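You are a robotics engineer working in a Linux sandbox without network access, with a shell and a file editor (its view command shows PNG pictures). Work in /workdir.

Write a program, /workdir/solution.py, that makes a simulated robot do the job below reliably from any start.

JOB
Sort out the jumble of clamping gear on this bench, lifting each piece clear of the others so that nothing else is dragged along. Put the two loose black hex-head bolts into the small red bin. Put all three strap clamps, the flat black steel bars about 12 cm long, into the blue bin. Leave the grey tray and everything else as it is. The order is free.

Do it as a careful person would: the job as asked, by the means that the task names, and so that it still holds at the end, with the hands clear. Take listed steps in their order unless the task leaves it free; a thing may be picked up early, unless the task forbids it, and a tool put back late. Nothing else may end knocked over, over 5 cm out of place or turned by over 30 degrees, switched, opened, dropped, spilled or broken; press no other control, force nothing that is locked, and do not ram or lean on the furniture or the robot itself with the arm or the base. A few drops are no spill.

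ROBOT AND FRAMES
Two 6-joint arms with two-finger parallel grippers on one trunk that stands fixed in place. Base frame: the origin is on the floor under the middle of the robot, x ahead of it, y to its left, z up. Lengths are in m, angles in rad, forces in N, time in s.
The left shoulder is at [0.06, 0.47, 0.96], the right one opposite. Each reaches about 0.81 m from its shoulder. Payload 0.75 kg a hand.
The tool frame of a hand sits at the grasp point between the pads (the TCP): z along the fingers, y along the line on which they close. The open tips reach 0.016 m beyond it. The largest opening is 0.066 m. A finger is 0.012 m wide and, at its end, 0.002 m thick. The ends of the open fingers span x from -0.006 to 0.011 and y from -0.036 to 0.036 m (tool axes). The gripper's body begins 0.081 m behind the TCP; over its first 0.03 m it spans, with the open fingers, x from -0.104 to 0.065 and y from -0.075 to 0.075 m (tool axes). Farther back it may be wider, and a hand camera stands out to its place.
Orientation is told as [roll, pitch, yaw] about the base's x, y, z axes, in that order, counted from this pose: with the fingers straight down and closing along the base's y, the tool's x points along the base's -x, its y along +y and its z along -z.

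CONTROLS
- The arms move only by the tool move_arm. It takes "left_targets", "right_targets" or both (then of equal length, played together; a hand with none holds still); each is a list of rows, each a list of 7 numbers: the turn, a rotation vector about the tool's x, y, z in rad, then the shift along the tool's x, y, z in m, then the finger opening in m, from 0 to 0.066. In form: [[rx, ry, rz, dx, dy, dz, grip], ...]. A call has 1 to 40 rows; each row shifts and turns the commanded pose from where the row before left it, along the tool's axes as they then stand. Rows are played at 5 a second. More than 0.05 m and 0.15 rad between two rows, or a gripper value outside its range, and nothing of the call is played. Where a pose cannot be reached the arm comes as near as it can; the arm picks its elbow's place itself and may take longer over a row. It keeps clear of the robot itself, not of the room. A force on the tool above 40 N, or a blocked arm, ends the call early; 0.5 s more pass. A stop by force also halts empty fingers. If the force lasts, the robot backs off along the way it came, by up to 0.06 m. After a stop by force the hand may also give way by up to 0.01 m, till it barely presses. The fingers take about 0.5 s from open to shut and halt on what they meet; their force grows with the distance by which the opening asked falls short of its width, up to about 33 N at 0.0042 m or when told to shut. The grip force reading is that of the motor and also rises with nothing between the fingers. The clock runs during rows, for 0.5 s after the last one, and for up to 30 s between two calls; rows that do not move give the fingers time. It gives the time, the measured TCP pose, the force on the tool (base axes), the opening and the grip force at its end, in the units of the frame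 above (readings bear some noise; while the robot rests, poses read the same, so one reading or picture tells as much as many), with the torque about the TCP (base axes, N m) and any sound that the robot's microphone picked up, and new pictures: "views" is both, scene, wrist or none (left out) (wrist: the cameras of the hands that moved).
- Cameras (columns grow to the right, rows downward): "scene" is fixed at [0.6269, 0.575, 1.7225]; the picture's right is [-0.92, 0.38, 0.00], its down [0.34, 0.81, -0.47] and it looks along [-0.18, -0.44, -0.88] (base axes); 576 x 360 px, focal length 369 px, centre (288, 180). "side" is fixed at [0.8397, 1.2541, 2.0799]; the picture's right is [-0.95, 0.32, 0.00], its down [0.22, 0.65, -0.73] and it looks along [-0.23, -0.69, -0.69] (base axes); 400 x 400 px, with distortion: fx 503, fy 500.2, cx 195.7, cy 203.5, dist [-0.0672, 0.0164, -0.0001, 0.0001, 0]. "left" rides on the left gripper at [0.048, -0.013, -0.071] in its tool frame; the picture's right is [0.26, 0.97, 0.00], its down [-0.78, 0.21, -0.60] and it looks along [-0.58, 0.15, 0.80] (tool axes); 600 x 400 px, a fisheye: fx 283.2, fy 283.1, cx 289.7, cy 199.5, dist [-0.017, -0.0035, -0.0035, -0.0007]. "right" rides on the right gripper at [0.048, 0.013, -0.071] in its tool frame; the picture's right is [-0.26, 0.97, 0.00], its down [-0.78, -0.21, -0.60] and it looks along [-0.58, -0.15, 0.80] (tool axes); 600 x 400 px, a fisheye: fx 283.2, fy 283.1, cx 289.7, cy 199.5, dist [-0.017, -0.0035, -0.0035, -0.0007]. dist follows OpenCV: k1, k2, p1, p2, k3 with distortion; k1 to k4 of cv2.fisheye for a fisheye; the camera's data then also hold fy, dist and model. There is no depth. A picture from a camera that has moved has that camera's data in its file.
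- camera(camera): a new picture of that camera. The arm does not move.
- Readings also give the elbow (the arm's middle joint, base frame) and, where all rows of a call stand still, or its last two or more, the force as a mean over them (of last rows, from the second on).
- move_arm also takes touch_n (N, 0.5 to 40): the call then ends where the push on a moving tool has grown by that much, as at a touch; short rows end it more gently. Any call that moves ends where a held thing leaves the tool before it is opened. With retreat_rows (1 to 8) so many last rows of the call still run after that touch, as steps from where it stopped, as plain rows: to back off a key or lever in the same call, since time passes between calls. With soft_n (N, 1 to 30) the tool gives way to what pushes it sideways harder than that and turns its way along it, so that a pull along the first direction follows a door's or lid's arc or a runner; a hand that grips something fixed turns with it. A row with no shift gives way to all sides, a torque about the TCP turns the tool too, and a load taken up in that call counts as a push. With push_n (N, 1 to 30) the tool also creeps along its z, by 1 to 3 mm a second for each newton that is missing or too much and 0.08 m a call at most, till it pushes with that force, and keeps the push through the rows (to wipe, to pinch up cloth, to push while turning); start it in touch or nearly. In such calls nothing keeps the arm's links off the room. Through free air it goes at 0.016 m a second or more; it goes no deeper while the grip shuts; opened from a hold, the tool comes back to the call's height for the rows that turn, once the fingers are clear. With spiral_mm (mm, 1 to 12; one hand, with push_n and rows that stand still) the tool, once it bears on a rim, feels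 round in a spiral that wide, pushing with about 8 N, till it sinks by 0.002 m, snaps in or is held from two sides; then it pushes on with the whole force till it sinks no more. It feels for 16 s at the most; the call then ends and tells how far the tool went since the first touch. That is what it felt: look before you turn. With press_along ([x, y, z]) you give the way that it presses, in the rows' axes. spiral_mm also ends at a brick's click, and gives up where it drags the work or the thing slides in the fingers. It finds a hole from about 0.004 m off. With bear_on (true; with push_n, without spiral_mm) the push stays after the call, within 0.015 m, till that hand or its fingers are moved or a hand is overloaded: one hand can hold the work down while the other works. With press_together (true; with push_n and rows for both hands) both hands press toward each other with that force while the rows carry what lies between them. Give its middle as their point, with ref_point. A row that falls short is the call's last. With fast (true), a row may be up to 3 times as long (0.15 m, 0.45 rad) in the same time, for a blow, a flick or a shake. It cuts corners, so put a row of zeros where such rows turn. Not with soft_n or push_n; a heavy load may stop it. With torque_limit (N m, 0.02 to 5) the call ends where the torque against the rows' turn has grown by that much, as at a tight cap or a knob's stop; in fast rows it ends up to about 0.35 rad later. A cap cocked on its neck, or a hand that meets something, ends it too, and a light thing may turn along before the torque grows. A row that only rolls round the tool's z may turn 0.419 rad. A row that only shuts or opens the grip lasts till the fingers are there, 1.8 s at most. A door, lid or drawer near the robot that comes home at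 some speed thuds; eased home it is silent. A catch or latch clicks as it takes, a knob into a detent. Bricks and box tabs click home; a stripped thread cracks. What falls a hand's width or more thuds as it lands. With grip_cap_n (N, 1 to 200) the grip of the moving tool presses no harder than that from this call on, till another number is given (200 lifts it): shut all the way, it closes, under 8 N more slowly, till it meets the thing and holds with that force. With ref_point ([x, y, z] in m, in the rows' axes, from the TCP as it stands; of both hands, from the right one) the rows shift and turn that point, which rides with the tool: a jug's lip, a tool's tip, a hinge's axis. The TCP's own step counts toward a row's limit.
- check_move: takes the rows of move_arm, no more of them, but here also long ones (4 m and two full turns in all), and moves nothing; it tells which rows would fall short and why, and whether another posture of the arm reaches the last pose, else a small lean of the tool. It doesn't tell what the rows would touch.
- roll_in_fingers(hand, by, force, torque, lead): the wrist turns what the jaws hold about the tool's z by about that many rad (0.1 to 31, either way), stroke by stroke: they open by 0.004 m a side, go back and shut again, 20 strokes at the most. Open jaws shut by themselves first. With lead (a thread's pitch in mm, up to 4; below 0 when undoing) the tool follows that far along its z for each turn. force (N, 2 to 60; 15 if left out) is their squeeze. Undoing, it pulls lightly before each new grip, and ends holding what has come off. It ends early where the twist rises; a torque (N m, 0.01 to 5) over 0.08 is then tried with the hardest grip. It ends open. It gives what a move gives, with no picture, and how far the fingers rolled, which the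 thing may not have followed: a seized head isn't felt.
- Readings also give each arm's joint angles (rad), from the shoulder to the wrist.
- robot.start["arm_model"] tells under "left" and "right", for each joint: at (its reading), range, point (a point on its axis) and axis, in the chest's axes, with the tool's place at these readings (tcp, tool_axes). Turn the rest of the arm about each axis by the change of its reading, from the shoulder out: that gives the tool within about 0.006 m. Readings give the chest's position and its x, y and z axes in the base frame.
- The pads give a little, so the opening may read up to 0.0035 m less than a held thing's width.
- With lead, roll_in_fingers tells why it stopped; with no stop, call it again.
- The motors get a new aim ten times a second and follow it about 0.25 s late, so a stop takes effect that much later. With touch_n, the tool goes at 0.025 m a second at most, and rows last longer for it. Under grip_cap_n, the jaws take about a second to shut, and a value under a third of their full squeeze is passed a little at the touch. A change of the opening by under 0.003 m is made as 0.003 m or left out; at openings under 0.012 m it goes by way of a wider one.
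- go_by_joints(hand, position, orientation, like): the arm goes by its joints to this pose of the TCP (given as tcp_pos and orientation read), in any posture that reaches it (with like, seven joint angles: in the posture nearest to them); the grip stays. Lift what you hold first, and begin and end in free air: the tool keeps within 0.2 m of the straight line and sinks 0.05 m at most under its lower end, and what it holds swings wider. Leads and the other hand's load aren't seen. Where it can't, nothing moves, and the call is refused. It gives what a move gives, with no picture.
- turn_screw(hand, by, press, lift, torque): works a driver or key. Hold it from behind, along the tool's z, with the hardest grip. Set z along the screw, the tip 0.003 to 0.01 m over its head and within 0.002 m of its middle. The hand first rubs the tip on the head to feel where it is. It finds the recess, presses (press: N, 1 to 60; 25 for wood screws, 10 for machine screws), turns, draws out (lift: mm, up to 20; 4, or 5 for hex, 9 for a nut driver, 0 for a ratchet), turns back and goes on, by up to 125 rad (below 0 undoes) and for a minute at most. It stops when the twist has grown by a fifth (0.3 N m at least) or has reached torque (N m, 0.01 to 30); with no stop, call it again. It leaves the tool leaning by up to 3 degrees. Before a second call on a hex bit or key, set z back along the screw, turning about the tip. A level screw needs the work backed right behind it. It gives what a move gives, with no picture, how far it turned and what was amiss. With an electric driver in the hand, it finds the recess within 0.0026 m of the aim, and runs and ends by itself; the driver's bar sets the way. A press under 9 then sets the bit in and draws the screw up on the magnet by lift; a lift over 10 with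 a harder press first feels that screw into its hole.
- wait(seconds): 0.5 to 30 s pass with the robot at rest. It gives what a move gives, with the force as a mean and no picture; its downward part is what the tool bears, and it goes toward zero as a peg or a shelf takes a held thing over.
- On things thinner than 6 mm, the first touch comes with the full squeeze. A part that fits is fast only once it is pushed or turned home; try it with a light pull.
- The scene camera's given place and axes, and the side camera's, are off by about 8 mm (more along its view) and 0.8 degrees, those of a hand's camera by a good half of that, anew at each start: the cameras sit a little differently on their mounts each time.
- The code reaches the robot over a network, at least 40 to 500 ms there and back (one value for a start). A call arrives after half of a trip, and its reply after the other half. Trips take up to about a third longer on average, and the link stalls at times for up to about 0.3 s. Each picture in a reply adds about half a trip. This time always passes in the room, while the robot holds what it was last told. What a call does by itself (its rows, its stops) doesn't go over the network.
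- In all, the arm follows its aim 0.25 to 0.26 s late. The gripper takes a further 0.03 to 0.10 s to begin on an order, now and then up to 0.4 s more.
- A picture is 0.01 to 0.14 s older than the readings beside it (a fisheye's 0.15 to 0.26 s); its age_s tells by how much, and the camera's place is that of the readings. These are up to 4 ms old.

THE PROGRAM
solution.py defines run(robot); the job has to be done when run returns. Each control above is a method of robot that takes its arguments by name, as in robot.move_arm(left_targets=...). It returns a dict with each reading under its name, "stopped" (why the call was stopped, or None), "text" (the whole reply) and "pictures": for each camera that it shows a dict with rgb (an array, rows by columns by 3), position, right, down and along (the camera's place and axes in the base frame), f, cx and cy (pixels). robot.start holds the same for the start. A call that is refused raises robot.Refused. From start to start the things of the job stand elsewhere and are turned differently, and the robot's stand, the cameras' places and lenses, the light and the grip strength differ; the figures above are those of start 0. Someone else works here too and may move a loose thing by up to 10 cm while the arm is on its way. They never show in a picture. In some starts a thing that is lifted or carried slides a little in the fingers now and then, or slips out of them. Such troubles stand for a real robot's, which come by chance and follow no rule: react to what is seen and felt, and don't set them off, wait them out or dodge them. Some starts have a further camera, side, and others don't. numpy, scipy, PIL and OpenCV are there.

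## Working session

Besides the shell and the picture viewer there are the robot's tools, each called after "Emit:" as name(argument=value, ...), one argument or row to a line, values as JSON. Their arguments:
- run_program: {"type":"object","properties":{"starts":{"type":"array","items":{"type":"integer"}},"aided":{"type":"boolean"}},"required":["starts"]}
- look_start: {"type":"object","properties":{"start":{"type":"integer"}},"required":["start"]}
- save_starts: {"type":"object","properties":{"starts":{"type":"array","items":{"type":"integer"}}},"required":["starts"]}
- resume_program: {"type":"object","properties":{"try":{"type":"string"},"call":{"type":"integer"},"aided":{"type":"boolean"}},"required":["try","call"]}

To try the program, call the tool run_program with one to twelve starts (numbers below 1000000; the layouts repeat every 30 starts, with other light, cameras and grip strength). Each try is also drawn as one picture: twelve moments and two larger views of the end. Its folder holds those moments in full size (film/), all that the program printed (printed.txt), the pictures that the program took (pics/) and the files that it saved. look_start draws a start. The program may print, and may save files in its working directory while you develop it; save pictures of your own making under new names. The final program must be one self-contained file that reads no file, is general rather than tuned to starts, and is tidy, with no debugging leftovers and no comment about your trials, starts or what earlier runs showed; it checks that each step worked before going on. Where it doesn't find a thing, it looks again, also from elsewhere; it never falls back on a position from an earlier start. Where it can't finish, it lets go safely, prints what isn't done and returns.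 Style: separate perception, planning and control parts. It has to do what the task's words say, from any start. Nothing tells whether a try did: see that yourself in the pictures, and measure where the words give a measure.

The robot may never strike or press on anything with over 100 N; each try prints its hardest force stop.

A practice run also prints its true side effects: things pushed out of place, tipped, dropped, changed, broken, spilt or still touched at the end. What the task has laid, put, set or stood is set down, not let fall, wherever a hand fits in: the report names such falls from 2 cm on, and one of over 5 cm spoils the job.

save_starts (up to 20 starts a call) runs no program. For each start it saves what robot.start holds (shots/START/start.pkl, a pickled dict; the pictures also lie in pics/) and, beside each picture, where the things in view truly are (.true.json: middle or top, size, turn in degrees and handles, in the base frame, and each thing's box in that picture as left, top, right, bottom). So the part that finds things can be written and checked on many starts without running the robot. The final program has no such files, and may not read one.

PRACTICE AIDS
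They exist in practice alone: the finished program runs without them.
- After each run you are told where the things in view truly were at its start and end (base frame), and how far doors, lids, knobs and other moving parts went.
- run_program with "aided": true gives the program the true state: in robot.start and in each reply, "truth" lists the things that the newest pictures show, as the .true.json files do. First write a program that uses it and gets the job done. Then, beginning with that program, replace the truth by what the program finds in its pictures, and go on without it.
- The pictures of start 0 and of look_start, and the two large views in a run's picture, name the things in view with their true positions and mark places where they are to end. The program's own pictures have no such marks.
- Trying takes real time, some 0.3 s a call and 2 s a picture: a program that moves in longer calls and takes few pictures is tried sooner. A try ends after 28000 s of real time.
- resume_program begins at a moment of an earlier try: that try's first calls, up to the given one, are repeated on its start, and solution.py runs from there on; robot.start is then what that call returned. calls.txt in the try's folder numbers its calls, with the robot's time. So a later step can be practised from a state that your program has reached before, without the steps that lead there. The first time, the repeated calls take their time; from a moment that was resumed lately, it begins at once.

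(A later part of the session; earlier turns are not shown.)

```bash
cd /workdir; cat src/9*.py
```

```text
# --------------------------------------------------------------------------------------
# The job
# --------------------------------------------------------------------------------------

MOST_STEPS = 120
MOST_SURVEYS = 6
MOST_RELAYS = 4
MOST_PICKS = 8  # of one piece
MOST_DELIVERIES = 6  # after one pick


class Job:
    """Chooses what to do next. Each kind of step tells whether there was anything for it to do."""

    def __init__(self, robot):
        self.robot, pictures = robot, robot.start["pictures"]
        hands = [Hand(robot, side) for side in ("left", "right")]
        eyes = [HandCamera(hand.side, pictures[hand.side], hand.reading, hand.width)
                for hand in hands]
        self.fixed_cameras = [Camera(name, pictures[name])
                              for name in ("scene", "side") if name in pictures]
        self.scene = scene = Scene(self.fixed_cameras + eyes)
        self.workers = [Worker(hand, eye, scene) for hand, eye in zip(hands, eyes)]
        self.active, self.goal, self.set_back = self.workers[0], None, False
        self.targets = (dict.fromkeys(scene.clamps, scene.blue_bin)
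                        | dict.fromkeys(scene.bolts, scene.red_bin))
        self.picks, self.searches, self.relays = collections.Counter(), collections.Counter(), 0
        self.failed = {piece: [] for piece in scene.pieces}
        self.surveys, self.viewpoints, self.deliveries, self.delivered = 0, [], 0, set()

    def undone(self):
        return [piece for piece, target in self.targets.items() if not is_stowed(piece, target)]

    def workers_near(self, place):
        """Both arms, with the nearer one first. The one at work has a head start."""
        return sorted(self.workers, key=lambda worker: (np.linalg.norm(worker.arm.shoulder - place)
                                                        - 0.15 * (worker is self.active)))

    def call_out(self, worker):
        """Gives the room over the bench to one arm."""
        for other in self.workers:
            if other is not worker:
                other.park()
        self.active = worker
        return worker

    def find_fixtures(self):
        self.scene.find_fixtures()
        for worker in self.workers:
            worker.arm.offset = worker.camera.offset

    def unfold(self):
        """Brings out an arm that is folded back, once it is known where the chucks hang."""
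        for worker in self.workers:
            if worker.is_folded and self.scene.beam.pose is not None:
                self.call_out(worker).unfold()
                return True
        return False

    def survey(self):
        """Looks for missing large things with all cameras, then again from other places."""
        if all(thing.pose is not None for thing in self.scene.fixtures):
            self.surveys = 0
            return False
        if self.surveys >= (1 if self.active.hand.load else MOST_SURVEYS):
            return False
        self.surveys += 1
        if self.surveys == 2:
            self.call_out(self.active).park()
        elif self.surveys > 2:
            worker = self.call_out(self.workers[self.surveys % 2])
            half = shifted(WORK_AREA, (0, np.copysign(0.25, worker.arm.shoulder[1]), 0))
            worker.face(spots_around(half, (0.25, 0.25), 0.08), self.viewpoints)
        for camera in self.fixed_cameras:
            camera.take(self.robot.camera(camera=camera.name)["pictures"][camera.name])
        for worker in self.workers:
            worker.take_picture()
        self.find_fixtures()
        return True

    def seek(self, thorough):
        """Looks for a missing piece: at first near where it should be, and later all around."""
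        for piece in self.scene.pieces:
            lead = self.scene.tray.pose if piece.last_seen is None else piece.last_seen
            if piece.pose is None and lead is not None and self.searches[piece] <= thorough:
                self.searches[piece] += 1
                areas = self.scene.areas_around(lead[:3, 3])
                everywhere = thorough and piece not in self.delivered
                for spots, walled in areas if everywhere else areas[:2]:
                    if self.search_area(piece, spots, 0.5 if walled else 0.56):
                        self.searches[piece] = 0
                        break
                return True
        return False

    def search_area(self, piece, spots, least_score):
        """Looks at an area from several places, and tells whether the piece was found."""
        near, other = self.workers_near(spots.mean(0))
        if np.linalg.norm(other.arm.shoulder - spots.mean(0)) > 0.7:
            other = near
        viewpoints = []
        for worker in (near, near, near, other):
            if self.call_out(worker).face(spots[::len(spots) // 40], viewpoints):
                worker.look()
                if len(viewpoints) > 1:
                    tilting = len(viewpoints) > 2
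                    self.scene.find_pieces(worker.camera, spots, least_score, tilting)
            if piece.pose is not None:
                return True
        return False

    def straight_to_bin(self, piece):
        """The arms that may take a piece to its bin, with the better one first, and its Goal."""
        to_follow = sum(other.shape is piece.shape for other in self.undone()) - 1
        target = self.targets[piece]
        return self.workers_near(target.pose[:3, 3]), Goal(target, to_follow)

    def by_way_of_tray(self, piece):
        """The same for laying it out in the tray, ready for the arm that is nearer to its bin."""
        near, far = self.workers_near(self.targets[piece].pose[:3, 3])
        return (far, near), Goal(self.scene.tray, taker=near.arm)

    def choose(self, assign):
        """The piece to take next, with its arm, grasp and Goal: high ones first, then far ones."""
        pieces = [piece for piece in self.undone() if piece.pose is not None
                  and self.targets[piece].pose is not None and self.picks[piece] < MOST_PICKS]
        for choice, layer in itertools.product((0, 1), from_the_top(pieces)):
            options = []
            for piece in layer:
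                workers, goal = assign(piece)
                worker, obstacles = workers[choice], self.scene.obstacles(piece)
                grasp = plan_grasp(worker.arm, worker.hand.joints, piece, goal, obstacles,
                                   self.failed[piece])
                if grasp:
                    reach = np.linalg.norm(piece.pose[:3, 3] - worker.arm.shoulder)
                    order = (max(grasp.cost, TIGHT), bool(grasp.ease_out),
                             -reach if piece.shape.heavy else grasp.cost)
                    options.append((order, worker, piece, grasp, goal))
            if options:
                return min(options, key=lambda option: option[0])[1:]
        return None

    def pick(self, assign):
        if not (chosen := self.choose(assign)):
            return False
        worker, piece, grasp, self.goal = chosen
        self.picks[piece] += 1
        self.deliveries = 0
        self.delivered.discard(piece)
        self.failed[piece].append(grasp)
        self.call_out(worker).take(piece, grasp)
        self.failed[piece].clear()
        if grasp.ease_out and self.picks[piece] <= MOST_PICKS // 2:
            worker.ease_out(grasp.ease_out)
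        else:
            worker.lift()
        return True

    def relay(self):
        """Takes up a piece that no arm can bring to its bin from where it lies."""
        self.relays += 1
        return (self.relays <= MOST_RELAYS and self.scene.tray.pose is not None
                and self.pick(self.by_way_of_tray))

    def unload(self):
        """Brings the held piece to its Goal; failing that, back into the tray or just down."""
        worker, load = self.active, self.active.hand.load
        if not load:
            return False
        self.deliveries += 1
        if self.deliveries <= MOST_DELIVERIES:
            worker.deliver(self.goal)
            self.delivered.add(load.piece)
            worker.check_on(load.piece)
        elif self.deliveries == MOST_DELIVERIES + 1:
            worker.deliver(Goal(self.scene.tray))
        else:
            worker.put_down_here()
        return True

    def recover(self):
        if not self.set_back:
            return False
        self.scene.stir(self.active.hand.pose[:3, 3], 0.005)
        self.active.get_clear()
        self.set_back = False
        return True

    def withdraw(self):
        self.call_out(self.active).park()
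        return False

    def repeat(self, steps, most):
        """Again and again, takes the first of the steps that has anything to do."""
        for _ in range(most):
            try:
                if not any(step() for step in steps):
                    return
            except Exception as setback:  # also a refused call, or a fit or plan that broke down
                print(f"{type(setback).__name__}: {setback}")
                self.set_back = True

    def run(self):
        self.find_fixtures()
        self.repeat([self.recover, self.unfold, self.survey, self.unload,
                     lambda: self.seek(thorough=False), lambda: self.pick(self.straight_to_bin),
                     lambda: self.seek(thorough=True), self.relay], MOST_STEPS)
        self.repeat([self.recover, self.unload, self.withdraw], 3 * MOST_DELIVERIES)
        for piece in self.undone():
            print(f"Not done: a {piece.name} is not seen in the {self.targets[piece].name}.")


def run(robot):
    Job(robot).run()
```

```bash
cd /workdir; cat src/30_view.py src/40_estimate.py
```

```text
# --------------------------------------------------------------------------------------
# Perception: pictures and edges
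# --------------------------------------------------------------------------------------

DIRECTIONS = 12
FISHEYE_RADIUS = 298
END_ON = 0.94  # an edge that points at the eye more than this tells nothing
PLAIN_COLOUR = np.array([-0.057, 0.04])  # the usual blueness and redness of the bench and room


def sample(image, pixels):
    """The image's values at an array of (column, row) places."""
    flat = np.clip(pixels.reshape(-1, 2), -1e4, 1e4).astype(np.float32)
    padded = np.concatenate([flat, np.zeros((1024 - len(flat) % 1024, 2), np.float32)])
    values = cv2.remap(image, padded.reshape(-1, 1024, 2), None, cv2.INTER_LINEAR,
                       borderMode=cv2.BORDER_REPLICATE)
    values = values.reshape(len(padded), *image.shape[2:])[:len(flat)]
    return values.reshape(pixels.shape[:-1] + image.shape[2:])


def colour_layers(rgb):
    """Brightness, blueness and redness as logarithms, so that contrast ignores exposure.

    The camera's own colour cast is taken out by how it shows the plain things.
    """
    r, g, b = cv2.split(cv2.GaussianBlur(np.asarray(rgb, np.float32), (0, 0), 0.7) + 12)
    brightness = np.log((r + g + b) / 3)
    colour = np.dstack([np.log(2 * b / (r + g)), np.log(2 * r / (g + b))]) * 0.7
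    colour = cv2.GaussianBlur(colour, (0, 0), 0.7)
    plain = (colour.max(2) < 0.25) & (brightness > 3.4)
    if plain.any():
        colour += PLAIN_COLOUR - np.median(colour[plain], axis=0)
    return np.dstack([brightness, colour])


def tints_of(layers):
    """Measures of colour by which things stand out. Black steel is dark, or brown where lit."""
    brightness, blueness, redness = cv2.split(layers)
    coolness = cv2.GaussianBlur(blueness - redness, (0, 0), 1.2)
    return {"light": brightness, "dark": -brightness, "blue": 1.4 * blueness, "red": 1.4 * redness,
            "cool": coolness, "steel": -brightness - 5 * np.minimum(np.abs(coolness + 0.29), 0.38)}


def grain_of(layers, area):
    """For each pixel, the slope of the layers that mere noise gives."""
    level = np.exp(cv2.blur(layers[..., 0], (5, 5)))
    slopes = cv2.blur(np.gradient(layers, axis=1), (1, 3))
    return np.percentile((np.linalg.norm(slopes, axis=2) * level)[area], 35) / level


def edge_distances(layers, grain, blur):
    """For each direction, how many pixels it is to an edge whose normal lies that way."""
    smooth = cv2.GaussianBlur(layers, (0, 0), blur)
    dx, dy = (cv2.Sobel(smooth, cv2.CV_32F, i, 1 - i) / 8 for i in (1, 0))
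    strongest, gain = (dx ** 2 + dy ** 2).argmax(2)[..., None], 100 / np.maximum(grain, 0.01)
    dx, dy = (np.take_along_axis(d, strongest, 2)[..., 0] * gain for d in (dx, dy))
    edges = cv2.Canny(dx.astype(np.int16), dy.astype(np.int16), 130, 300, L2gradient=True) > 0
    way, maps = np.arctan2(dy, dx) / np.pi * DIRECTIONS, []
    for k in range(DIRECTIONS):
        off = np.abs((way - k + DIRECTIONS / 2) % DIRECTIONS - DIRECTIONS / 2)
        blank = ~(edges & (off < 1.1))
        maps.append(cv2.distanceTransform(blank.astype(np.uint8), cv2.DIST_L2, 3))
    return np.minimum(maps, 100.0)


def faces_in_front(corners):
    """The triangles around that part of a convex body which lies in front of the camera."""
    front, back = corners[corners[:, 2] > 0], corners[corners[:, 2] <= 0, None]
    if not len(front):
        return np.zeros((0, 3, 3))
    cuts = front + (back - front) * front[:, 2:] / (front[:, 2:] - back[..., 2:])
    corners = np.vstack([front, *cuts])
    return corners[ConvexHull(corners, qhull_options="QJ").simplices]


class View:
    """One picture and its lens. Points are given in the camera's frame."""

    def __init__(self, picture):
        self.rgb = np.asarray(picture["rgb"], np.uint8)
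        axes = np.array([picture["right"], picture["down"], picture["along"]], float).T
        self.given_pose = make_pose(picture["position"], Rotation.from_matrix(axes).as_matrix())
        self.pose = self.given_pose
        self.focal = np.array([picture["f"], picture.get("fy", picture["f"])])
        self.centre = np.array([picture["cx"], picture["cy"]])
        self.fisheye = picture.get("model") == "fisheye"
        self.dist = np.asarray(picture.get("dist", np.zeros(5)), float)
        rows, columns = self.rgb.shape[:2]
        self.grid = np.dstack(np.meshgrid(np.arange(columns), np.arange(rows)))
        self.lens_area = np.zeros((rows, columns), bool)
        self.lens_area[3:-3, 3:-3] = True
        if self.fisheye:
            self.lens_area &= np.linalg.norm(self.grid - self.centre, axis=2) < FISHEYE_RADIUS
        self.clear = self.lens_area
        self.layers = colour_layers(self.rgb)
        self.grain = grain_of(self.layers, self.lens_area)
        self.edge_distances = edge_distances(self.layers, self.grain, 0.9 if self.fisheye else 0.4)
        self.tints = tints_of(self.layers)

    def pixels(self, points):
        k = self.dist
        if self.fisheye:
            off_axis = np.hypot(points[..., :1], points[..., 1:2]) + 1e-12
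            angle = np.minimum(np.arctan2(off_axis, points[..., 2:]), 1.4)
            s = angle ** 2
            bent = angle * (1 + s * (k[0] + s * (k[1] + s * (k[2] + s * k[3]))))
            return points[..., :2] * (bent / off_axis) * self.focal + self.centre
        plane = points[..., :2] / np.maximum(points[..., 2:], 1e-3)
        s = np.minimum((plane ** 2).sum(-1, keepdims=True), 1.0)
        return plane * (1 + s * (k[0] + s * (k[1] + s * k[4]))) * self.focal + self.centre

    def cells(self, pixels):
        rows, columns = self.clear.shape
        return (np.clip(pixels[..., 1] + 0.5, 0, rows - 1).astype(int),
                np.clip(pixels[..., 0] + 0.5, 0, columns - 1).astype(int))

    def shows(self, pixels):
        return self.clear[self.cells(pixels)]

    def cover(self, solids, pose, margin=0):
        """The pixels that solids cover, their pose being given in the camera's frame."""
        mask = np.zeros(self.clear.shape, np.uint8)
        steps = np.linspace(0, 1, 8, endpoint=False)[:, None]
        for solid in solids:
            faces = faces_in_front(carry(pose, solid.corners))[:, :, None]
            rims = self.pixels(faces + (np.roll(faces, -1, 1) - faces) * steps)
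            for rim in np.clip(rims, -3000, 3000).round().astype(np.int32):
                cv2.fillPoly(mask, [rim.reshape(-1, 2)], 1)
        disc = cv2.getStructuringElement(cv2.MORPH_ELLIPSE, (2 * margin + 1,) * 2)
        return cv2.dilate(mask, disc) > 0

    def without(self, things):
        """The same view with the pixels of some things left out."""
        view = copy.copy(self)
        for thing in things:
            pose = inverse(self.pose) @ thing.pose
            view.clear = view.clear & ~self.cover(thing.shape.solids, pose, 2)
        return view

    def lines(self, points, tangents):
        """The pixels of edge points, and the edges' normals there."""
        pixels = self.pixels(points)
        return pixels, unit(self.pixels(points + 1e-3 * tangents) - pixels)[..., ::-1] * (-1, 1)

    def edge_gaps(self, pixels, normals):
        """How far it is from each pixel to an edge with that normal, and whether it is in view."""
        way = np.round(np.arctan2(normals[..., 1], normals[..., 0]) / np.pi * DIRECTIONS)
        cells = self.cells(pixels)
        return self.edge_distances[(way.astype(int) % DIRECTIONS, *cells)], self.clear[cells]


def clearness(shape, points):
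    """How much edge points count. A piece's foot hardly shows, as its sides mirror the floor."""
    at_floor = np.abs(points[..., 2] - BENCH_TOP - FLOOR) < 0.004
    return np.where(at_floor & (shape.rank == PIECE), 0.3, 1.0)


class Outline:
    """The edge points of a shape that a view shows, given what stands in the way."""

    def __init__(self, view, shape, pose, others=()):
        self.view, self.tint, self.play = view, shape.tint, shape.play
        eye = view.pose[:3, 3]
        sight = unit(shape.points - carry(inverse(pose), eye[None]))
        slants = [(face * sight).sum(1) for face in shape.faces]
        first, second = slants[0] < 0, slants[1] < 0
        border = first != second
        kept = border | (shape.sharp & (np.maximum(*slants) < -0.12))
        kept &= np.abs((shape.tangents * sight).sum(1)) < END_ON
        points, facing = carry(pose, shape.points), kept.sum()
        kept &= view.shows(view.pixels(carry(inverse(view.pose), points)))
        for other, at, grown in [(shape, pose, -7e-4)] + [(o.shape, o.pose, 1e-3) for o in others]:
            index = np.flatnonzero(kept)
            local = carry(inverse(at), np.vstack([eye, points[index]]))
            for solid in other.solids:
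                kept[index[solid.hides(local[0], local[1:], grown)]] = False
        self.points, self.lengthwise = points[kept], shape.lengthwise[kept]
        inner_count = 0.7 if shape.rank == PIECE else 0.4
        self.counts = np.where(border[kept], 1.0, inner_count) * clearness(shape, self.points)
        self.tinted = border[kept] & (shape.polarity[kept] > 0)
        self.share_in_view = kept.sum() / max(facing, 1)
        self.tangents = shape.tangents[kept] @ pose[:3, :3].T
        outward = (shape.faces[0] + shape.faces[1])[kept] @ pose[:3, :3].T
        across = unit(np.cross(self.tangents, self.points - eye))
        self.across = across * np.where((across * outward).sum(1, keepdims=True) < 0, -1, 1)

    def match(self, reach):
        """Pairs each point with an edge of the picture some `reach` pixels from it at most."""
        view = self.view
        to_camera = inverse(view.pose)
        here, ahead, beside = (view.pixels(carry(to_camera, self.points + 1e-4 * step))
                               for step in (0.0, self.tangents, self.across))
        along = unit(ahead - here)
        normal = along[:, ::-1] * [1, -1]
        scale = ((beside - here) * normal).sum(1) / 1e-4
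        normal *= np.sign(scale)[:, None]
        self.pixels, self.normal, self.scale = here, normal, np.abs(scale) + 1e-9

        steps = np.arange(-int(2.5 * reach) - 3, int(2.5 * reach) + 4)
        places = (here[:, None, None] + normal[:, None, None] * steps[:, None, None]
                  + along[:, None, None] * np.array([-1.5, 0, 1.5])[:, None])
        profile = sample(view.layers, places).mean(2)
        strength = np.linalg.norm(profile[:, :-2] - profile[:, 2:], axis=2) / 2
        left, mid, right = strength[:, :-2], strength[:, 1:-1], strength[:, 2:]
        faint = np.maximum(sample(view.grain, here)[:, None] * 3, 0.012)
        peak = (mid >= left) & (mid > right) & (mid > faint)
        quality = peak * mid / (mid + 0.04)
        if self.tint in view.tints:
            tint = sample(view.tints[self.tint], places).mean(2)
            expected = tint[:, 1:-3] - tint[:, 3:-1] > 0.5 * mid
            quality *= np.where(expected | ~self.tinted[:, None], 1.0, 0.3)
        sharpness = np.maximum(2 * mid - left - right, 1e-9)
        offsets = steps[2:-2] + peak * 0.5 * (right - left) / sharpness
        best = np.arange(len(here)), (quality * bell(offsets, reach)).argmax(1)
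        self.offsets, self.quality = offsets[best], quality[best]
        self.weights = (self.quality / (1 + (self.offsets / reach) ** 2) ** 2
                        / ((0.8 * reach / self.scale) ** 2 + 0.001 ** 2))
        return self

    def equations(self, origin):
        """How each point crosses its edge as the shape is nudged about origin."""
        return np.hstack([self.across, np.cross(self.points - origin, self.across)])

    def hits(self):
        """For each point, from 0 to 1, how well the picture bears it out."""
        near = bell(self.offsets, 0.9 + self.play * self.scale)
        return near * np.minimum(self.quality / 0.45, 1.0)


def support(outlines, unseen):
    """From 0 to 1, how well pictures bear a shape out. Its sides and its ends count alike."""
    hits, lengthwise, counts = np.hstack([(o.hits(), o.lengthwise, o.counts) for o in outlines])
    weights = np.array([lengthwise, 1 - lengthwise]) * counts
    return np.mean((weights @ hits + 3 * unseen) / (weights.sum(1) + 3))


def fit_pose(views, shape, pose, spread, others=(), reaches=(5, 3, 2, 1.5, 1.5)):
    """Pulls one shape onto the pictures' edges; spread is its doubt in the six ways to move."""
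    start = pose
    stiffness = np.diag(np.asarray(spread, float) ** -2)
    for reach in reaches:
        firmness, pull = stiffness, -stiffness @ twist_between(start, pose)
        for view in views:
            outline = Outline(view, shape, pose, others).match(reach)
            rows = outline.equations(pose[:3, 3])
            weighted = rows.T * outline.weights
            firmness = firmness + weighted @ rows
            pull += weighted @ (outline.offsets / outline.scale)
        pose = nudged(pose, np.linalg.solve(firmness, pull))
    return pose
# --------------------------------------------------------------------------------------
# Perception: one joint estimate of where cameras and things are
# --------------------------------------------------------------------------------------

def spread_of(shift, angle):
    return np.array([shift] * 3 + [angle] * 3)


def level_spread(shift, angle):
    """The doubt of a thing that rests on a level face."""
    return np.array([shift, shift, 1e-4, 1e-3, 1e-3, angle])


class Thing:
    """Something with a pose. While that is lost, last_seen and contents tell what was known."""

    def __init__(self, name, shape=None, pose=None):
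        self.name, self.shape, self.pose = name, shape, pose
        self.last_seen, self.contents = None, {}


class Estimate:
    """A Kalman filter over the poses of things and cameras, fed with edges."""

    def __init__(self, things):
        self.slots = {thing: slice(6 * i, 6 * i + 6) for i, thing in enumerate(things)}
        self.covariance = np.zeros((6 * len(things),) * 2)

    def place(self, thing, pose, spread):
        """Sets a thing's pose anew and forgets what was known of it."""
        self.covariance[self.slots[thing]] = self.covariance[:, self.slots[thing]] = 0
        thing.pose = pose
        self.loosen(thing, spread)

    def loosen(self, thing, spread):
        self.covariance[self.slots[thing], self.slots[thing]] += np.diag(np.square(spread))

    def doubt(self, thing):
        return self.covariance[self.slots[thing], self.slots[thing]]

    def saved(self):
        return self.covariance.copy(), {thing: thing.pose for thing in self.slots}

    def restore(self, saved):
        self.covariance = saved[0].copy()
        for thing, pose in saved[1].items():
            thing.pose = pose

    def aim(self, camera, outlines):
        """Searches a camera's doubt for the pose that explains most edges."""
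        view = camera.view
        points = np.vstack([o.points for o in outlines])
        tangents = np.vstack([o.tangents for o in outlines])
        random = np.random.default_rng(0)
        chosen = random.permutation(len(points))[:160]
        root = np.linalg.cholesky(self.doubt(camera))
        draws = np.vstack([np.zeros(6), 1.2 * random.normal(size=(2500, 6))])
        for tolerance, scatter in ((5.0, 0.45), (3.5, 0.22), (2.5, 0.1), (2.0, 0.0)):
            poses = nudged(camera.pose, draws @ root.T)
            to_camera = inverse(poses @ camera.mount)
            turned = tangents[chosen] @ to_camera[:, :3, :3].swapaxes(1, 2)
            gaps, shown = view.edge_gaps(*view.lines(carry(to_camera, points[chosen]), turned))
            scores = np.where(shown, bell(gaps, tolerance), 0.3).mean(1)
            order = np.argsort(0.002 * (draws ** 2).sum(1) - scores)[:25]
            parents = draws[order]
            children = parents.repeat(30, 0) + scatter * random.normal(size=(750, 6))
            draws = np.vstack([parents, children])
        return poses[order[0]]

    def absorb(self, camera, first_guess, things, blockers):
        """Fits the camera and the things together to one picture."""
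        before = {thing: thing.pose for thing in self.slots if thing.pose is not None}
        view, size = camera.view, len(self.covariance)
        change = np.zeros(size)
        change[self.slots[camera]] = twist_between(camera.pose, first_guess)
        camera.pose = first_guess
        for reach in (4, 3, 2, 1.5, 1.5) if view.fisheye else (2.5, 1.5, 1.2, 1.2):
            view.pose = camera.pose @ camera.mount
            firmness, pull = np.zeros((size, size)), np.zeros(size)
            for thing in things:
                outline = outline_of(view, thing, blockers).match(reach)
                rows = np.zeros((len(outline.points), size))
                rows[:, self.slots[thing]] = outline.equations(thing.pose[:3, 3])
                rows[:, self.slots[camera]] = -outline.equations(camera.pose[:3, 3])
                weighted = rows.T * outline.weights / 3
                firmness += weighted @ rows
                pull += weighted @ (outline.offsets / outline.scale)
            covariance = np.linalg.solve(np.eye(size) + self.covariance @ firmness, self.covariance)
            change = covariance @ (pull + firmness @ change)
            for thing, pose in before.items():
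                thing.pose = nudged(pose, change[self.slots[thing]])
        self.covariance = (covariance + covariance.T) / 2
        view.pose = camera.pose @ camera.mount


def outline_of(view, thing, blockers):
    return Outline(view, thing.shape, thing.pose, [b for b in blockers if b is not thing])


def find_mount(view, nominal, opening):
    """Where a hand's camera truly sits on the tool, from where it shows the fingers."""
    fingers = finger_shape(opening)
    view.pose = nominal
    outline = Outline(view, fingers, np.eye(4))
    steps = np.linspace(-0.016, 0.016, 19)
    shifts, to_camera = box(steps, steps, steps), inverse(nominal)
    points = carry(to_camera, outline.points[::3] + shifts[:, None])
    gaps, shown = view.edge_gaps(*view.lines(points, outline.tangents[::3] @ to_camera[:3, :3].T))
    scores = (bell(gaps, 3.5) * shown).mean(1) - 200 * (shifts ** 2).sum(1)
    fits = [fit_pose([view], fingers, make_pose(shifts[i]), spread_of(0.004, 0.006))
            for i in np.argsort(-scores)[:5]]
    pose = max(fits, key=lambda fit: Outline(view, fingers, fit).match(1.5).hits().sum())
    return inverse(pose) @ nominal
```

```bash
cd /workdir; cat src/50_scene.py src/70_control.py
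```

```text
# --------------------------------------------------------------------------------------
# Perception: the scene, kept up to date picture by picture
# --------------------------------------------------------------------------------------

FOUND_SPREADS = {OVERHEAD: level_spread(0.03, 0.05), CONTAINER: level_spread(0.03, 0.1),
                 PIECE: level_spread(0.003, 0.05)}
BORNE_OUT, BELIED = 0.55, 0.38  # a picture's support that confirms a thing's place, or refutes it
IN_PLACE = 0.8  # the support from which a container has not even been pushed a little
PLAINLY_THERE = 0.63  # the score with which one picture is enough to give a thing another place
NEAR_GAPS = ((0.007, 0.12), (0.02, 0.3))  # shift and turn of a thing that was nudged, or pushed
SLANTS = (0.0, 0.2, -0.2, 0.45, -0.45, 0.68, -0.68)  # of a piece that has one end on something
END_FOR_END = make_pose((CLAMP.low[0] + CLAMP.high[0], 0, 0), about(2, np.pi))


def levelled(pose):
    """The upright pose on the bench under a pose."""
    return make_pose((*pose[:2, 3], BENCH_TOP), about(2, np.arctan2(pose[1, 0], pose[0, 0])))


def settled(shape, pose):
    """The pose in which a piece comes to rest when it is let go just above the floor."""
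    lie = max(shape.lies, key=lambda lie: lie[2, :3] @ pose[2, :3])
    return levelled(pose @ inverse(lie)) @ lie


def facing(pose, other):
    """A container's pose, turned half round if that brings it nearer to another."""
    return pose @ make_pose(axes=about(2, np.pi * (pose[:3, 0] @ other[:3, 0] < 0)))


def spots_in(container, step):
    return spots_around(container.pose, container.shape.half - 0.012, step)


def top_of(thing):
    return carry(thing.pose, thing.shape.corners)[:, 2].max()


def lies_in(thing, container):
    if thing.pose is None or container.pose is None or container.shape.rank != CONTAINER:
        return False
    place = (inverse(container.pose) @ thing.pose)[:3, 3]
    room = (*container.shape.half - WALL, container.shape.height + 0.005)
    return bool((np.abs(place) < room).all())


def is_stowed(piece, container):
    """Whether a piece lies in a container without leaning on its rim."""
    return lies_in(piece, container) and top_of(piece) < top_of(container) + 0.018


class Camera(Thing):
    """A fixed camera with its newest view."""

    def __init__(self, name, picture):
        self.view, self.mount, self.spread = View(picture), np.eye(4), spread_of(0.008, 0.014)
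        super().__init__(name, pose=self.view.pose)

    def take(self, picture):
        self.view = View(picture)
        self.view.pose = self.pose @ self.mount


class HandCamera(Camera):
    """A camera that rides on a tool. Its pose is the true pose of that tool."""

    def __init__(self, side, picture, reading, width):
        super().__init__(side, picture)
        self.mount = find_mount(self.view, inverse(reading) @ self.view.pose, width)
        self.pose, self.reading, self.spread = reading, reading, spread_of(0.006, 0.05)
        self.view.pose = reading @ self.mount
        self.hide(finger_shape(width), np.eye(4))

    @property
    def offset(self):
        """The twist from the tool's reading to its true pose."""
        return twist_between(self.reading, self.pose)

    def hide(self, shape, pose):
        covered = self.view.cover(shape.solids, inverse(self.mount) @ pose, 4)
        self.view.clear = self.view.clear & ~covered

    def advance(self, picture, reading, width, load):
        """Takes a new view, and tells how much doubt the way to it has added."""
        shift, angle = gap_between(self.reading, reading)
        travel = min(shift + 0.1 * angle, 0.3)
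        self.pose, self.reading = nudged(reading, self.offset), reading
        self.view = View(picture)
        self.hide(finger_shape(width), np.eye(4))
        if load:
            self.view.pose = self.mount
            load.pose = find_in_fingers(self.view, load.shape, load.pose, -self.pose[2, :3])
            self.hide(load.shape, load.pose)
        self.view.pose = self.pose @ self.mount
        return spread_of(0.001 + 0.01 * travel, 0.005 + 0.06 * travel)


class Scene:
    """What is on the bench. A thing whose place is not known has no pose."""

    def __init__(self, cameras):
        self.beam, self.tray = Thing("tapping arm", BEAM), Thing("tray", TRAY)
        self.blue_bin, self.red_bin = Thing("blue bin", BLUE_BIN), Thing("red bin", RED_BIN)
        self.clamps = [Thing("strap clamp", CLAMP) for _ in range(3)]
        self.bolts = [Thing("bolt", BOLT) for _ in range(2)]
        self.containers = [self.tray, self.blue_bin, self.red_bin]
        self.fixtures, self.pieces = [self.beam] + self.containers, self.clamps + self.bolts
        self.cameras, self.recent, self.never_seen = cameras, [], self.pieces
        self.estimate = Estimate(cameras + self.fixtures + self.pieces)
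        for camera in cameras:
            self.estimate.loosen(camera, camera.spread)

    def known(self, but=None):
        return [t for t in self.fixtures + self.pieces if t.pose is not None and t is not but]

    def presumed(self, but=None):
        """What is known, and the missing pieces that were last seen in a bin."""
        unseen = [Thing(piece.name, piece.shape, piece.last_seen)
                  for piece in self.pieces if piece.pose is None]
        return self.known(but) + [piece for piece in unseen
                                  if lies_in(piece, self.blue_bin) or lies_in(piece, self.red_bin)]

    def obstacles(self, but=None):
        """What is presumed to be on the bench, and the rest of the tapping arms."""
        return self.presumed(but) + [Thing(self.beam.name, shape, self.beam.pose @ pose)
                                     for shape, pose in BESIDE_BEAM if self.beam.pose is not None]

    def lose(self, thing):
        """Notes that a thing is gone from its place, with all that lay in it."""
        thing.contents = {piece: inverse(thing.pose) @ piece.pose
                          for piece in self.pieces if lies_in(piece, thing)}
        for lost in [thing, *thing.contents]:
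            lost.last_seen, lost.pose = lost.pose, None
        self.recent = []

    def place(self, thing, pose):
        """Notes where a thing has been found, with all that lay in it."""
        pose = facing(pose, thing.last_seen) if thing.contents else pose
        self.estimate.place(thing, pose, FOUND_SPREADS[thing.shape.rank])
        self.never_seen = [piece for piece in self.never_seen if piece is not thing]
        for piece, inside in thing.contents.items():
            self.place(piece, pose @ inside)

    def stir(self, place, distance=0.002):
        """Allows for the things around a place having been nudged about that far by a hand."""
        self.recent = []
        for thing in self.known(self.beam):
            if np.linalg.norm(thing.pose[:3, 3] - place) < 0.17:
                self.estimate.loosen(thing, level_spread(distance, distance / thing.shape.radius))

    def register(self, camera, things):
        """Sets a camera and some things right by the camera's newest view."""
        camera.view.pose = camera.pose @ camera.mount
        outlines = {thing: outline_of(camera.view, thing, self.known()) for thing in things}
        if sum(len(outline.points) for outline in outlines.values()) >= 20:
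            guess = self.estimate.aim(camera, outlines.values())
            shown = [thing for thing in things if len(outlines[thing].points)]
            self.estimate.absorb(camera, guess, shown, self.known())

    def register_afresh(self, saved, things):
        """Sets all cameras right, beginning from the estimate before the things were found."""
        poses = {thing: thing.pose for thing in things if thing.pose is not None}
        self.estimate.restore(saved)
        for thing, pose in poses.items():
            self.place(thing, pose)
        for camera in self.cameras:
            self.register(camera, self.known())
        for camera in self.cameras:
            camera.view.pose = camera.pose @ camera.mount

    def find_fixtures(self):
        """Looks for the missing large things in the newest views of all cameras."""
        saved, self.recent = self.estimate.saved(), [camera.view for camera in self.cameras]
        missing = [thing for thing in self.fixtures if thing.pose is None]
        for thing in missing:
            if thing in self.containers:
                thing.pose = self.vote(thing.shape)
                self.register_afresh(saved, missing)
        for thing in [thing for thing in missing if thing.pose is None] + missing:
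            unfound = thing.pose is None
            centre, half = (WORK_AREA, WORK_HALF) if unfound else (thing.pose, (0.1, 0.1))
            search = Search(self.recent, thing.shape, centre[:3, 3], self.known(thing))
            found = search.candidates(spots_around(centre, half, thing.shape.step))
            found.append((0.38 if unfound else search.judge(thing.pose)[0], thing.pose))
            thing.pose = max(found, key=lambda candidate: candidate[0])[1]
        self.register_afresh(saved, missing)
        self.recent = []

    def vote(self, shape):
        """The pose on which views agree best, although their cameras are not yet set right."""
        spots = spots_around(WORK_AREA, WORK_HALF, shape.step)
        loose = [self.estimate.doubt(camera)[3, 3] > 0.02 ** 2 for camera in self.cameras]
        searches = [Search([camera.view], shape, WORK_AREA[:3, 3], self.known())
                    for camera in self.cameras]
        lists = [search.candidates(spots, tilting) for search, tilting in zip(searches, loose)]

        def alike(a, b):
            twist = twist_between(a, b)
            return np.linalg.norm(twist[:3]) < 0.06 and (twist[5] + 0.25) % np.pi < 0.5

        def votes(pose):
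            return sum(max((score ** 4 for score, other in found if alike(pose, other)), default=0)
                       for found in lists)

        tallies = [(votes(pose) + score ** 4 * (0.1 if tilting else 0.5), pose)
                   for tilting, found in zip(loose, lists) for score, pose in found]
        tally, pose = max(tallies, key=lambda entry: entry[0], default=(0, None))
        return levelled(pose) if tally ** 0.25 > 0.55 else None

    def see(self, camera):
        """Takes in the newest view of a hand's camera, and follows what has been moved."""
        saved = self.estimate.saved()
        self.register(camera, self.known())
        for container in self.containers:
            if container.pose is not None and self.support(container, camera.view) < IN_PLACE:
                saved = self.follow_push(container, camera, saved)
        doubted = [thing for thing in self.known(self.beam)
                   if self.support(thing, camera.view) < BORNE_OUT]
        if doubted:
            self.estimate.restore(saved)
            doubted += [piece for piece in self.pieces if any(lies_in(piece, t) for t in doubted)]
            self.register(camera, [thing for thing in self.known() if thing not in doubted])
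            for thing in self.known():
                if thing in doubted and thing.pose is not None:
                    self.trace(thing, camera)
        for clamp in self.clamps:
            if clamp.pose is not None and self.support(clamp, camera.view, unseen=0.0):
                self.check_way_round(clamp, camera)
        self.recent = self.recent[-4:] + [camera.view]

    def follow_push(self, container, camera, unregistered):
        """Shifts a container with its contents, if a view fits that better than leaving them.

        The longer the shift, the better it has to fit. Takes and gives the estimate as it is
        without that view.
        """
        registered, old_support = self.estimate.saved(), self.support(container, camera.view)
        pose = best_nearby(camera.view, container.shape, container.pose, self.known(container))
        self.estimate.restore(unregistered)
        push = pose @ inverse(container.pose)
        least = max(old_support, BORNE_OUT) + max(0.06, 8 * gap_between(container.pose, pose)[0])
        for thing in [piece for piece in self.pieces if lies_in(piece, container)] + [container]:
            spread = level_spread(0.003, 0.003 / thing.shape.radius)
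            self.estimate.place(thing, push @ thing.pose, spread)
        pushed = self.estimate.saved()
        self.register(camera, self.known())
        if self.support(container, camera.view, unseen=0.0) > least:
            self.recent = []
            return pushed
        self.estimate.restore(registered)
        camera.view.pose = camera.pose @ camera.mount
        return unregistered

    def check_way_round(self, clamp, camera):
        """Turns a clamp's pose end for end if that fits better. Only a view of its side tells."""
        view, others = camera.view, self.known(clamp)
        if abs(unit(view.pose[:3, 3] - clamp.pose[:3, 3]) @ clamp.pose[:3, 1]) > 0.25:
            share, pose = fit_along(view, CLAMP, clamp.pose @ END_FOR_END, others)
            if share > fit_along(view, CLAMP, clamp.pose, others)[0] + 0.04:
                self.place(clamp, pose)
                self.register(camera, [clamp])

    def support(self, thing, view, unseen=1.0):
        """How well a view bears a thing out, or `unseen` if it shows too little of it to tell."""
        outline = outline_of(view, thing, self.known())
        distance = np.linalg.norm(view.pose[:3, 3] - thing.pose[:3, 3])
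        least_share, most_distance = (0.45, 0.28) if thing in self.pieces else (0.25, 0.45)
        if outline.share_in_view < least_share or distance > most_distance:
            return unseen
        return support([outline.match(1.5)], 0.65)

    def better_place(self, thing, view):
        """The score and pose with which a view shows a thing better than where it is taken to be.

        Most things stay where they are, so near places are favoured.
        """
        def merit(candidate):
            score, pose = candidate
            return score + 0.08 * sum(within(pose, thing.pose, *gap) for gap in NEAR_GAPS)

        shape = thing.shape
        search = Search([view], shape, thing.pose[:3, 3], self.presumed(thing))
        spots = spots_around(levelled(thing.pose), (0.12, 0.12), shape.step)
        for container in self.containers:
            if shape.rank == PIECE and lies_in(thing, container):
                spots = spots_in(container, shape.step)
        found = search.candidates(spots, shape.rank == CONTAINER, guesses=[thing.pose])
        best = max(found, key=merit, default=(0, thing.pose))
        is_better = merit(best) > PLAINLY_THERE and best[0] > search.judge(thing.pose)[0] + 0.1
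        return best if is_better else (0, None)

    def trace(self, thing, camera):
        """Looks for a thing around the place where a view fails to show it.

        What shows elsewhere may also be a piece of its kind that has not been seen so far.
        """
        view, shape = camera.view, thing.shape
        if self.support(thing, view) < BORNE_OUT:
            score, pose = self.better_place(thing, view)
            twins = [piece for piece in self.never_seen if piece.shape is shape]
            if score and twins and not overlaps(shape, pose, thing):
                self.place(twins[0], pose)
                self.trace(thing, camera)
                return
            if score or self.support(thing, view) < BELIED:
                self.lose(thing)
            if score and (shape.rank == PIECE or score > 0.7):
                self.place(thing, pose if shape.rank == PIECE else levelled(pose))
        if thing.pose is not None:
            self.register(camera, [thing])

    def areas_around(self, lead):
        """Spots where a piece may lie, area by area from a place on, and whether each has walls."""
        def remoteness(area):
            spots, walled = area
            return np.linalg.norm(spots - lead, axis=1).min() - 0.015 * walled

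        lead = np.r_[lead[:2], BENCH_TOP]
        areas = [(spots_in(t, BOLT.step), True) for t in self.containers if t.pose is not None]
        for centre in lead + box((0, -0.2, 0.2), (0, -0.2, 0.2), [0]):
            if (np.abs(centre - WORK_AREA[:3, 3])[:2] < WORK_HALF).all():
                areas.append((spots_around(make_pose(centre), (0.11, 0.11), BOLT.step), False))
        return sorted(areas, key=remoteness)

    def find_pieces(self, camera, spots, least, tilting):
        """Looks for the missing pieces in the recent views, taking the clearest first.

        Once the newest view belies what has been found, the older ones no longer count.
        """
        views = self.recent[::-1]
        for slant in SLANTS if tilting else SLANTS[:1]:
            for _ in self.pieces:
                missing = {piece.shape: piece for piece in self.pieces if piece.pose is None}
                found = [(0, None, None)]
                for shape, piece in missing.items():
                    search = Search(views, shape, spots.mean(0), self.known())
                    found += [(*entry, piece) for entry in search.candidates(spots, tilting, slant)]
                score, pose, piece = max(found, key=lambda entry: entry[0])
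                if score < least:
                    break
                self.place(piece, pose)
                self.trace(piece, camera)
                if piece.pose is None:
                    views = [camera.view]
# --------------------------------------------------------------------------------------
# Control
# --------------------------------------------------------------------------------------

BRISK, GENTLE = 0.03, 0.007  # the tool's way in one row
JOINT_PACE = np.array([0.045, 0.035, 0.06, 0.1, 0.1, 0.12])
JOINT_STIFFNESS = np.array([np.inf, 265.0, 227.0, 78.0, 37.0, 10.0])
JOINT_FRICTION = np.array([0.0025, 0.01, 0.008, 0.004, 0.005, 0.004])  # as the lag that it causes
FOLLOW_RATE = 0.6  # the share of the way to its aim that a joint covers in one row
CLAMP_WEIGHT = 6.4
MOST_ROWS = 40
MOST_RESUMPTIONS = 3


class Setback(Exception):
    """A step did not work."""


class ForceStop(Setback):
    """A move was ended by the force on the tool."""


class Hand:
    """Moves one soft arm along paths of joint angles, aiming ahead by what it will lag."""

    def __init__(self, robot, side):
        self.robot, self.side = robot, side
        self.arm, self.motors = ArmModel(robot.start, side), ArmModel(robot.start, side)
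        self.opening, self.load = FULL_OPENING, None
        self.take_readings(robot.start)
        self.aim_at_reading()

    @property
    def pose(self):
        return nudged(self.reading, self.arm.offset)

    @property
    def is_empty(self):
        return self.width < 0.008

    def take_readings(self, reply):
        axes = Rotation.from_euler("xyz", reply[self.side + "_orientation"]).as_matrix()
        self.reading = make_pose(reply[self.side + "_tcp_pos"], axes @ FINGERS_DOWN)
        self.joints = self.motors.joints(self.reading)
        self.width = reply[self.side + "_gripper_width"]

    def aim_at_reading(self):
        self.aim, self.heading, self.bias = self.joints, np.zeros(6), np.zeros(6)

    def picture(self):
        return self.robot.camera(camera=self.side)["pictures"][self.side]

    def lag(self, joints):
        """How far the joints come to rest from their aim, by the way in which each last moved."""
        poses = self.motors.tool_pose(joints + np.vstack([np.zeros(6), 1e-3 * np.eye(6)]))
        falling, rising = -JOINT_FRICTION, JOINT_FRICTION.copy()
        palm = carry(poses[0], -0.1 * UP[None])[0]
        rising[UPPER] = 0.06 * np.linalg.norm((palm - self.motors.shoulder)[:2])
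        lag = (falling * (1 + self.heading) + rising * (1 - self.heading)) / 2 + self.bias
        if self.load and self.load.shape.heavy:
            levers = (poses[1:, 2, 3] - poses[0, 2, 3]) / 1e-3
            lag -= 0.6 * CLAMP_WEIGHT * levers / JOINT_STIFFNESS
        return lag

    def paced(self, path, pace):
        """The postures to pass, one a row."""
        path = dense([self.joints, *path])
        ways = np.linalg.norm(np.diff(self.motors.tool_pose(path)[:, :3, 3], axis=0), axis=1)
        spans = np.maximum((np.abs(np.diff(path, axis=0)) / JOINT_PACE).max(1), ways / pace)
        times = np.r_[0, np.cumsum(spans)]
        ticks = np.linspace(0, times[-1], int(times[-1]) + 2)
        return self.arm.stepped(np.stack([np.interp(ticks, times, angles) for angles in path.T], 1))

    def follow(self, path, pace=BRISK, may_touch=False):
        """Moves along the path and tells by how much the tool misses its end.

        Friction alone can stop a stretched arm by force; it then goes on from where it has got to.
        """
        for resumptions_left in range(MOST_RESUMPTIONS, -1, -1):
            postures = self.paced(path, pace)
            try:
                self.play(self.rows_along(postures))
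                break
            except ForceStop:
                if not resumptions_left or self.joints[ELBOW] > STRETCHED:
                    raise
                passed = np.linalg.norm((postures[:-1] - self.joints) / JOINT_PACE, axis=1).argmin()
                path = postures[passed + 1:]
        if not may_touch:
            gain = 0.5 * min(self.joints[ELBOW] / STRETCHED, 1) ** 2
            errors = np.clip(self.joints - postures[-1], -0.02, 0.02)
            self.bias = np.clip(self.bias + gain * errors, -0.05, 0.05)
        return self.reading[:3, 3] - self.motors.tool_pose(postures[-1])[:3, 3]

    def rows_along(self, postures):
        """The rows that lead through the postures; heading is the way each joint last moved."""
        trailing, rows = self.joints, []
        for before, joints in zip(postures, [*postures[1:], postures[-1]]):
            motion, step = FOLLOW_RATE * (joints - trailing), np.abs(joints - before)
            trailing = trailing + motion
            self.heading = np.clip(self.heading + motion / 8e-4, -1, 1)
            for resting, moving in ((UPPER, ELBOW), (ELBOW, UPPER)):
                if joints[ELBOW] < STRETCHED + 0.1 and step[resting] < 0.03 * step[moving] > 3e-4:
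                    self.heading[resting] = 0.3 * self.heading[moving]
                    trailing[resting] = joints[resting]
            aim = joints - self.lag(joints)
            aim[ELBOW] = max(aim[ELBOW], 0.22)
            rows += self.rows_to(aim)
        return rows

    def rows_to(self, aim):
        shift, angle = gap_between(*self.motors.tool_pose(np.array([self.aim, aim])))
        count = int(max(shift / 0.04, angle / 0.14)) + 1
        poses, self.aim = self.motors.tool_pose(np.linspace(self.aim, aim, count + 1)), aim
        steps = inverse(poses[:-1]) @ poses[1:]
        return [np.r_[turn_vector(step[:3, :3]), step[:3, 3]] for step in steps]

    def grip(self, opening):
        self.opening = min(opening, FULL_OPENING)
        self.play(np.zeros((3, 6)))

    def play(self, rows):
        """Sends rows to the robot, and checks that they were played and the load is still held."""
        rows = [[*map(float, row), float(self.opening)] for row in rows]
        for first in range(0, len(rows), MOST_ROWS):
            reply = self.robot.move_arm(**{self.side + "_targets": rows[first:first + MOST_ROWS]})
            self.take_readings(reply)
            trouble = reply["stopped"] or ("out of reach" in reply["text"] and "out of reach")
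            if trouble:
                self.aim_at_reading()
            if self.load and self.is_empty:
                raise Setback(f"the {self.load.piece.name} slipped out")
            if trouble:
                raise (ForceStop if "force" in trouble else Setback)(trouble)
```

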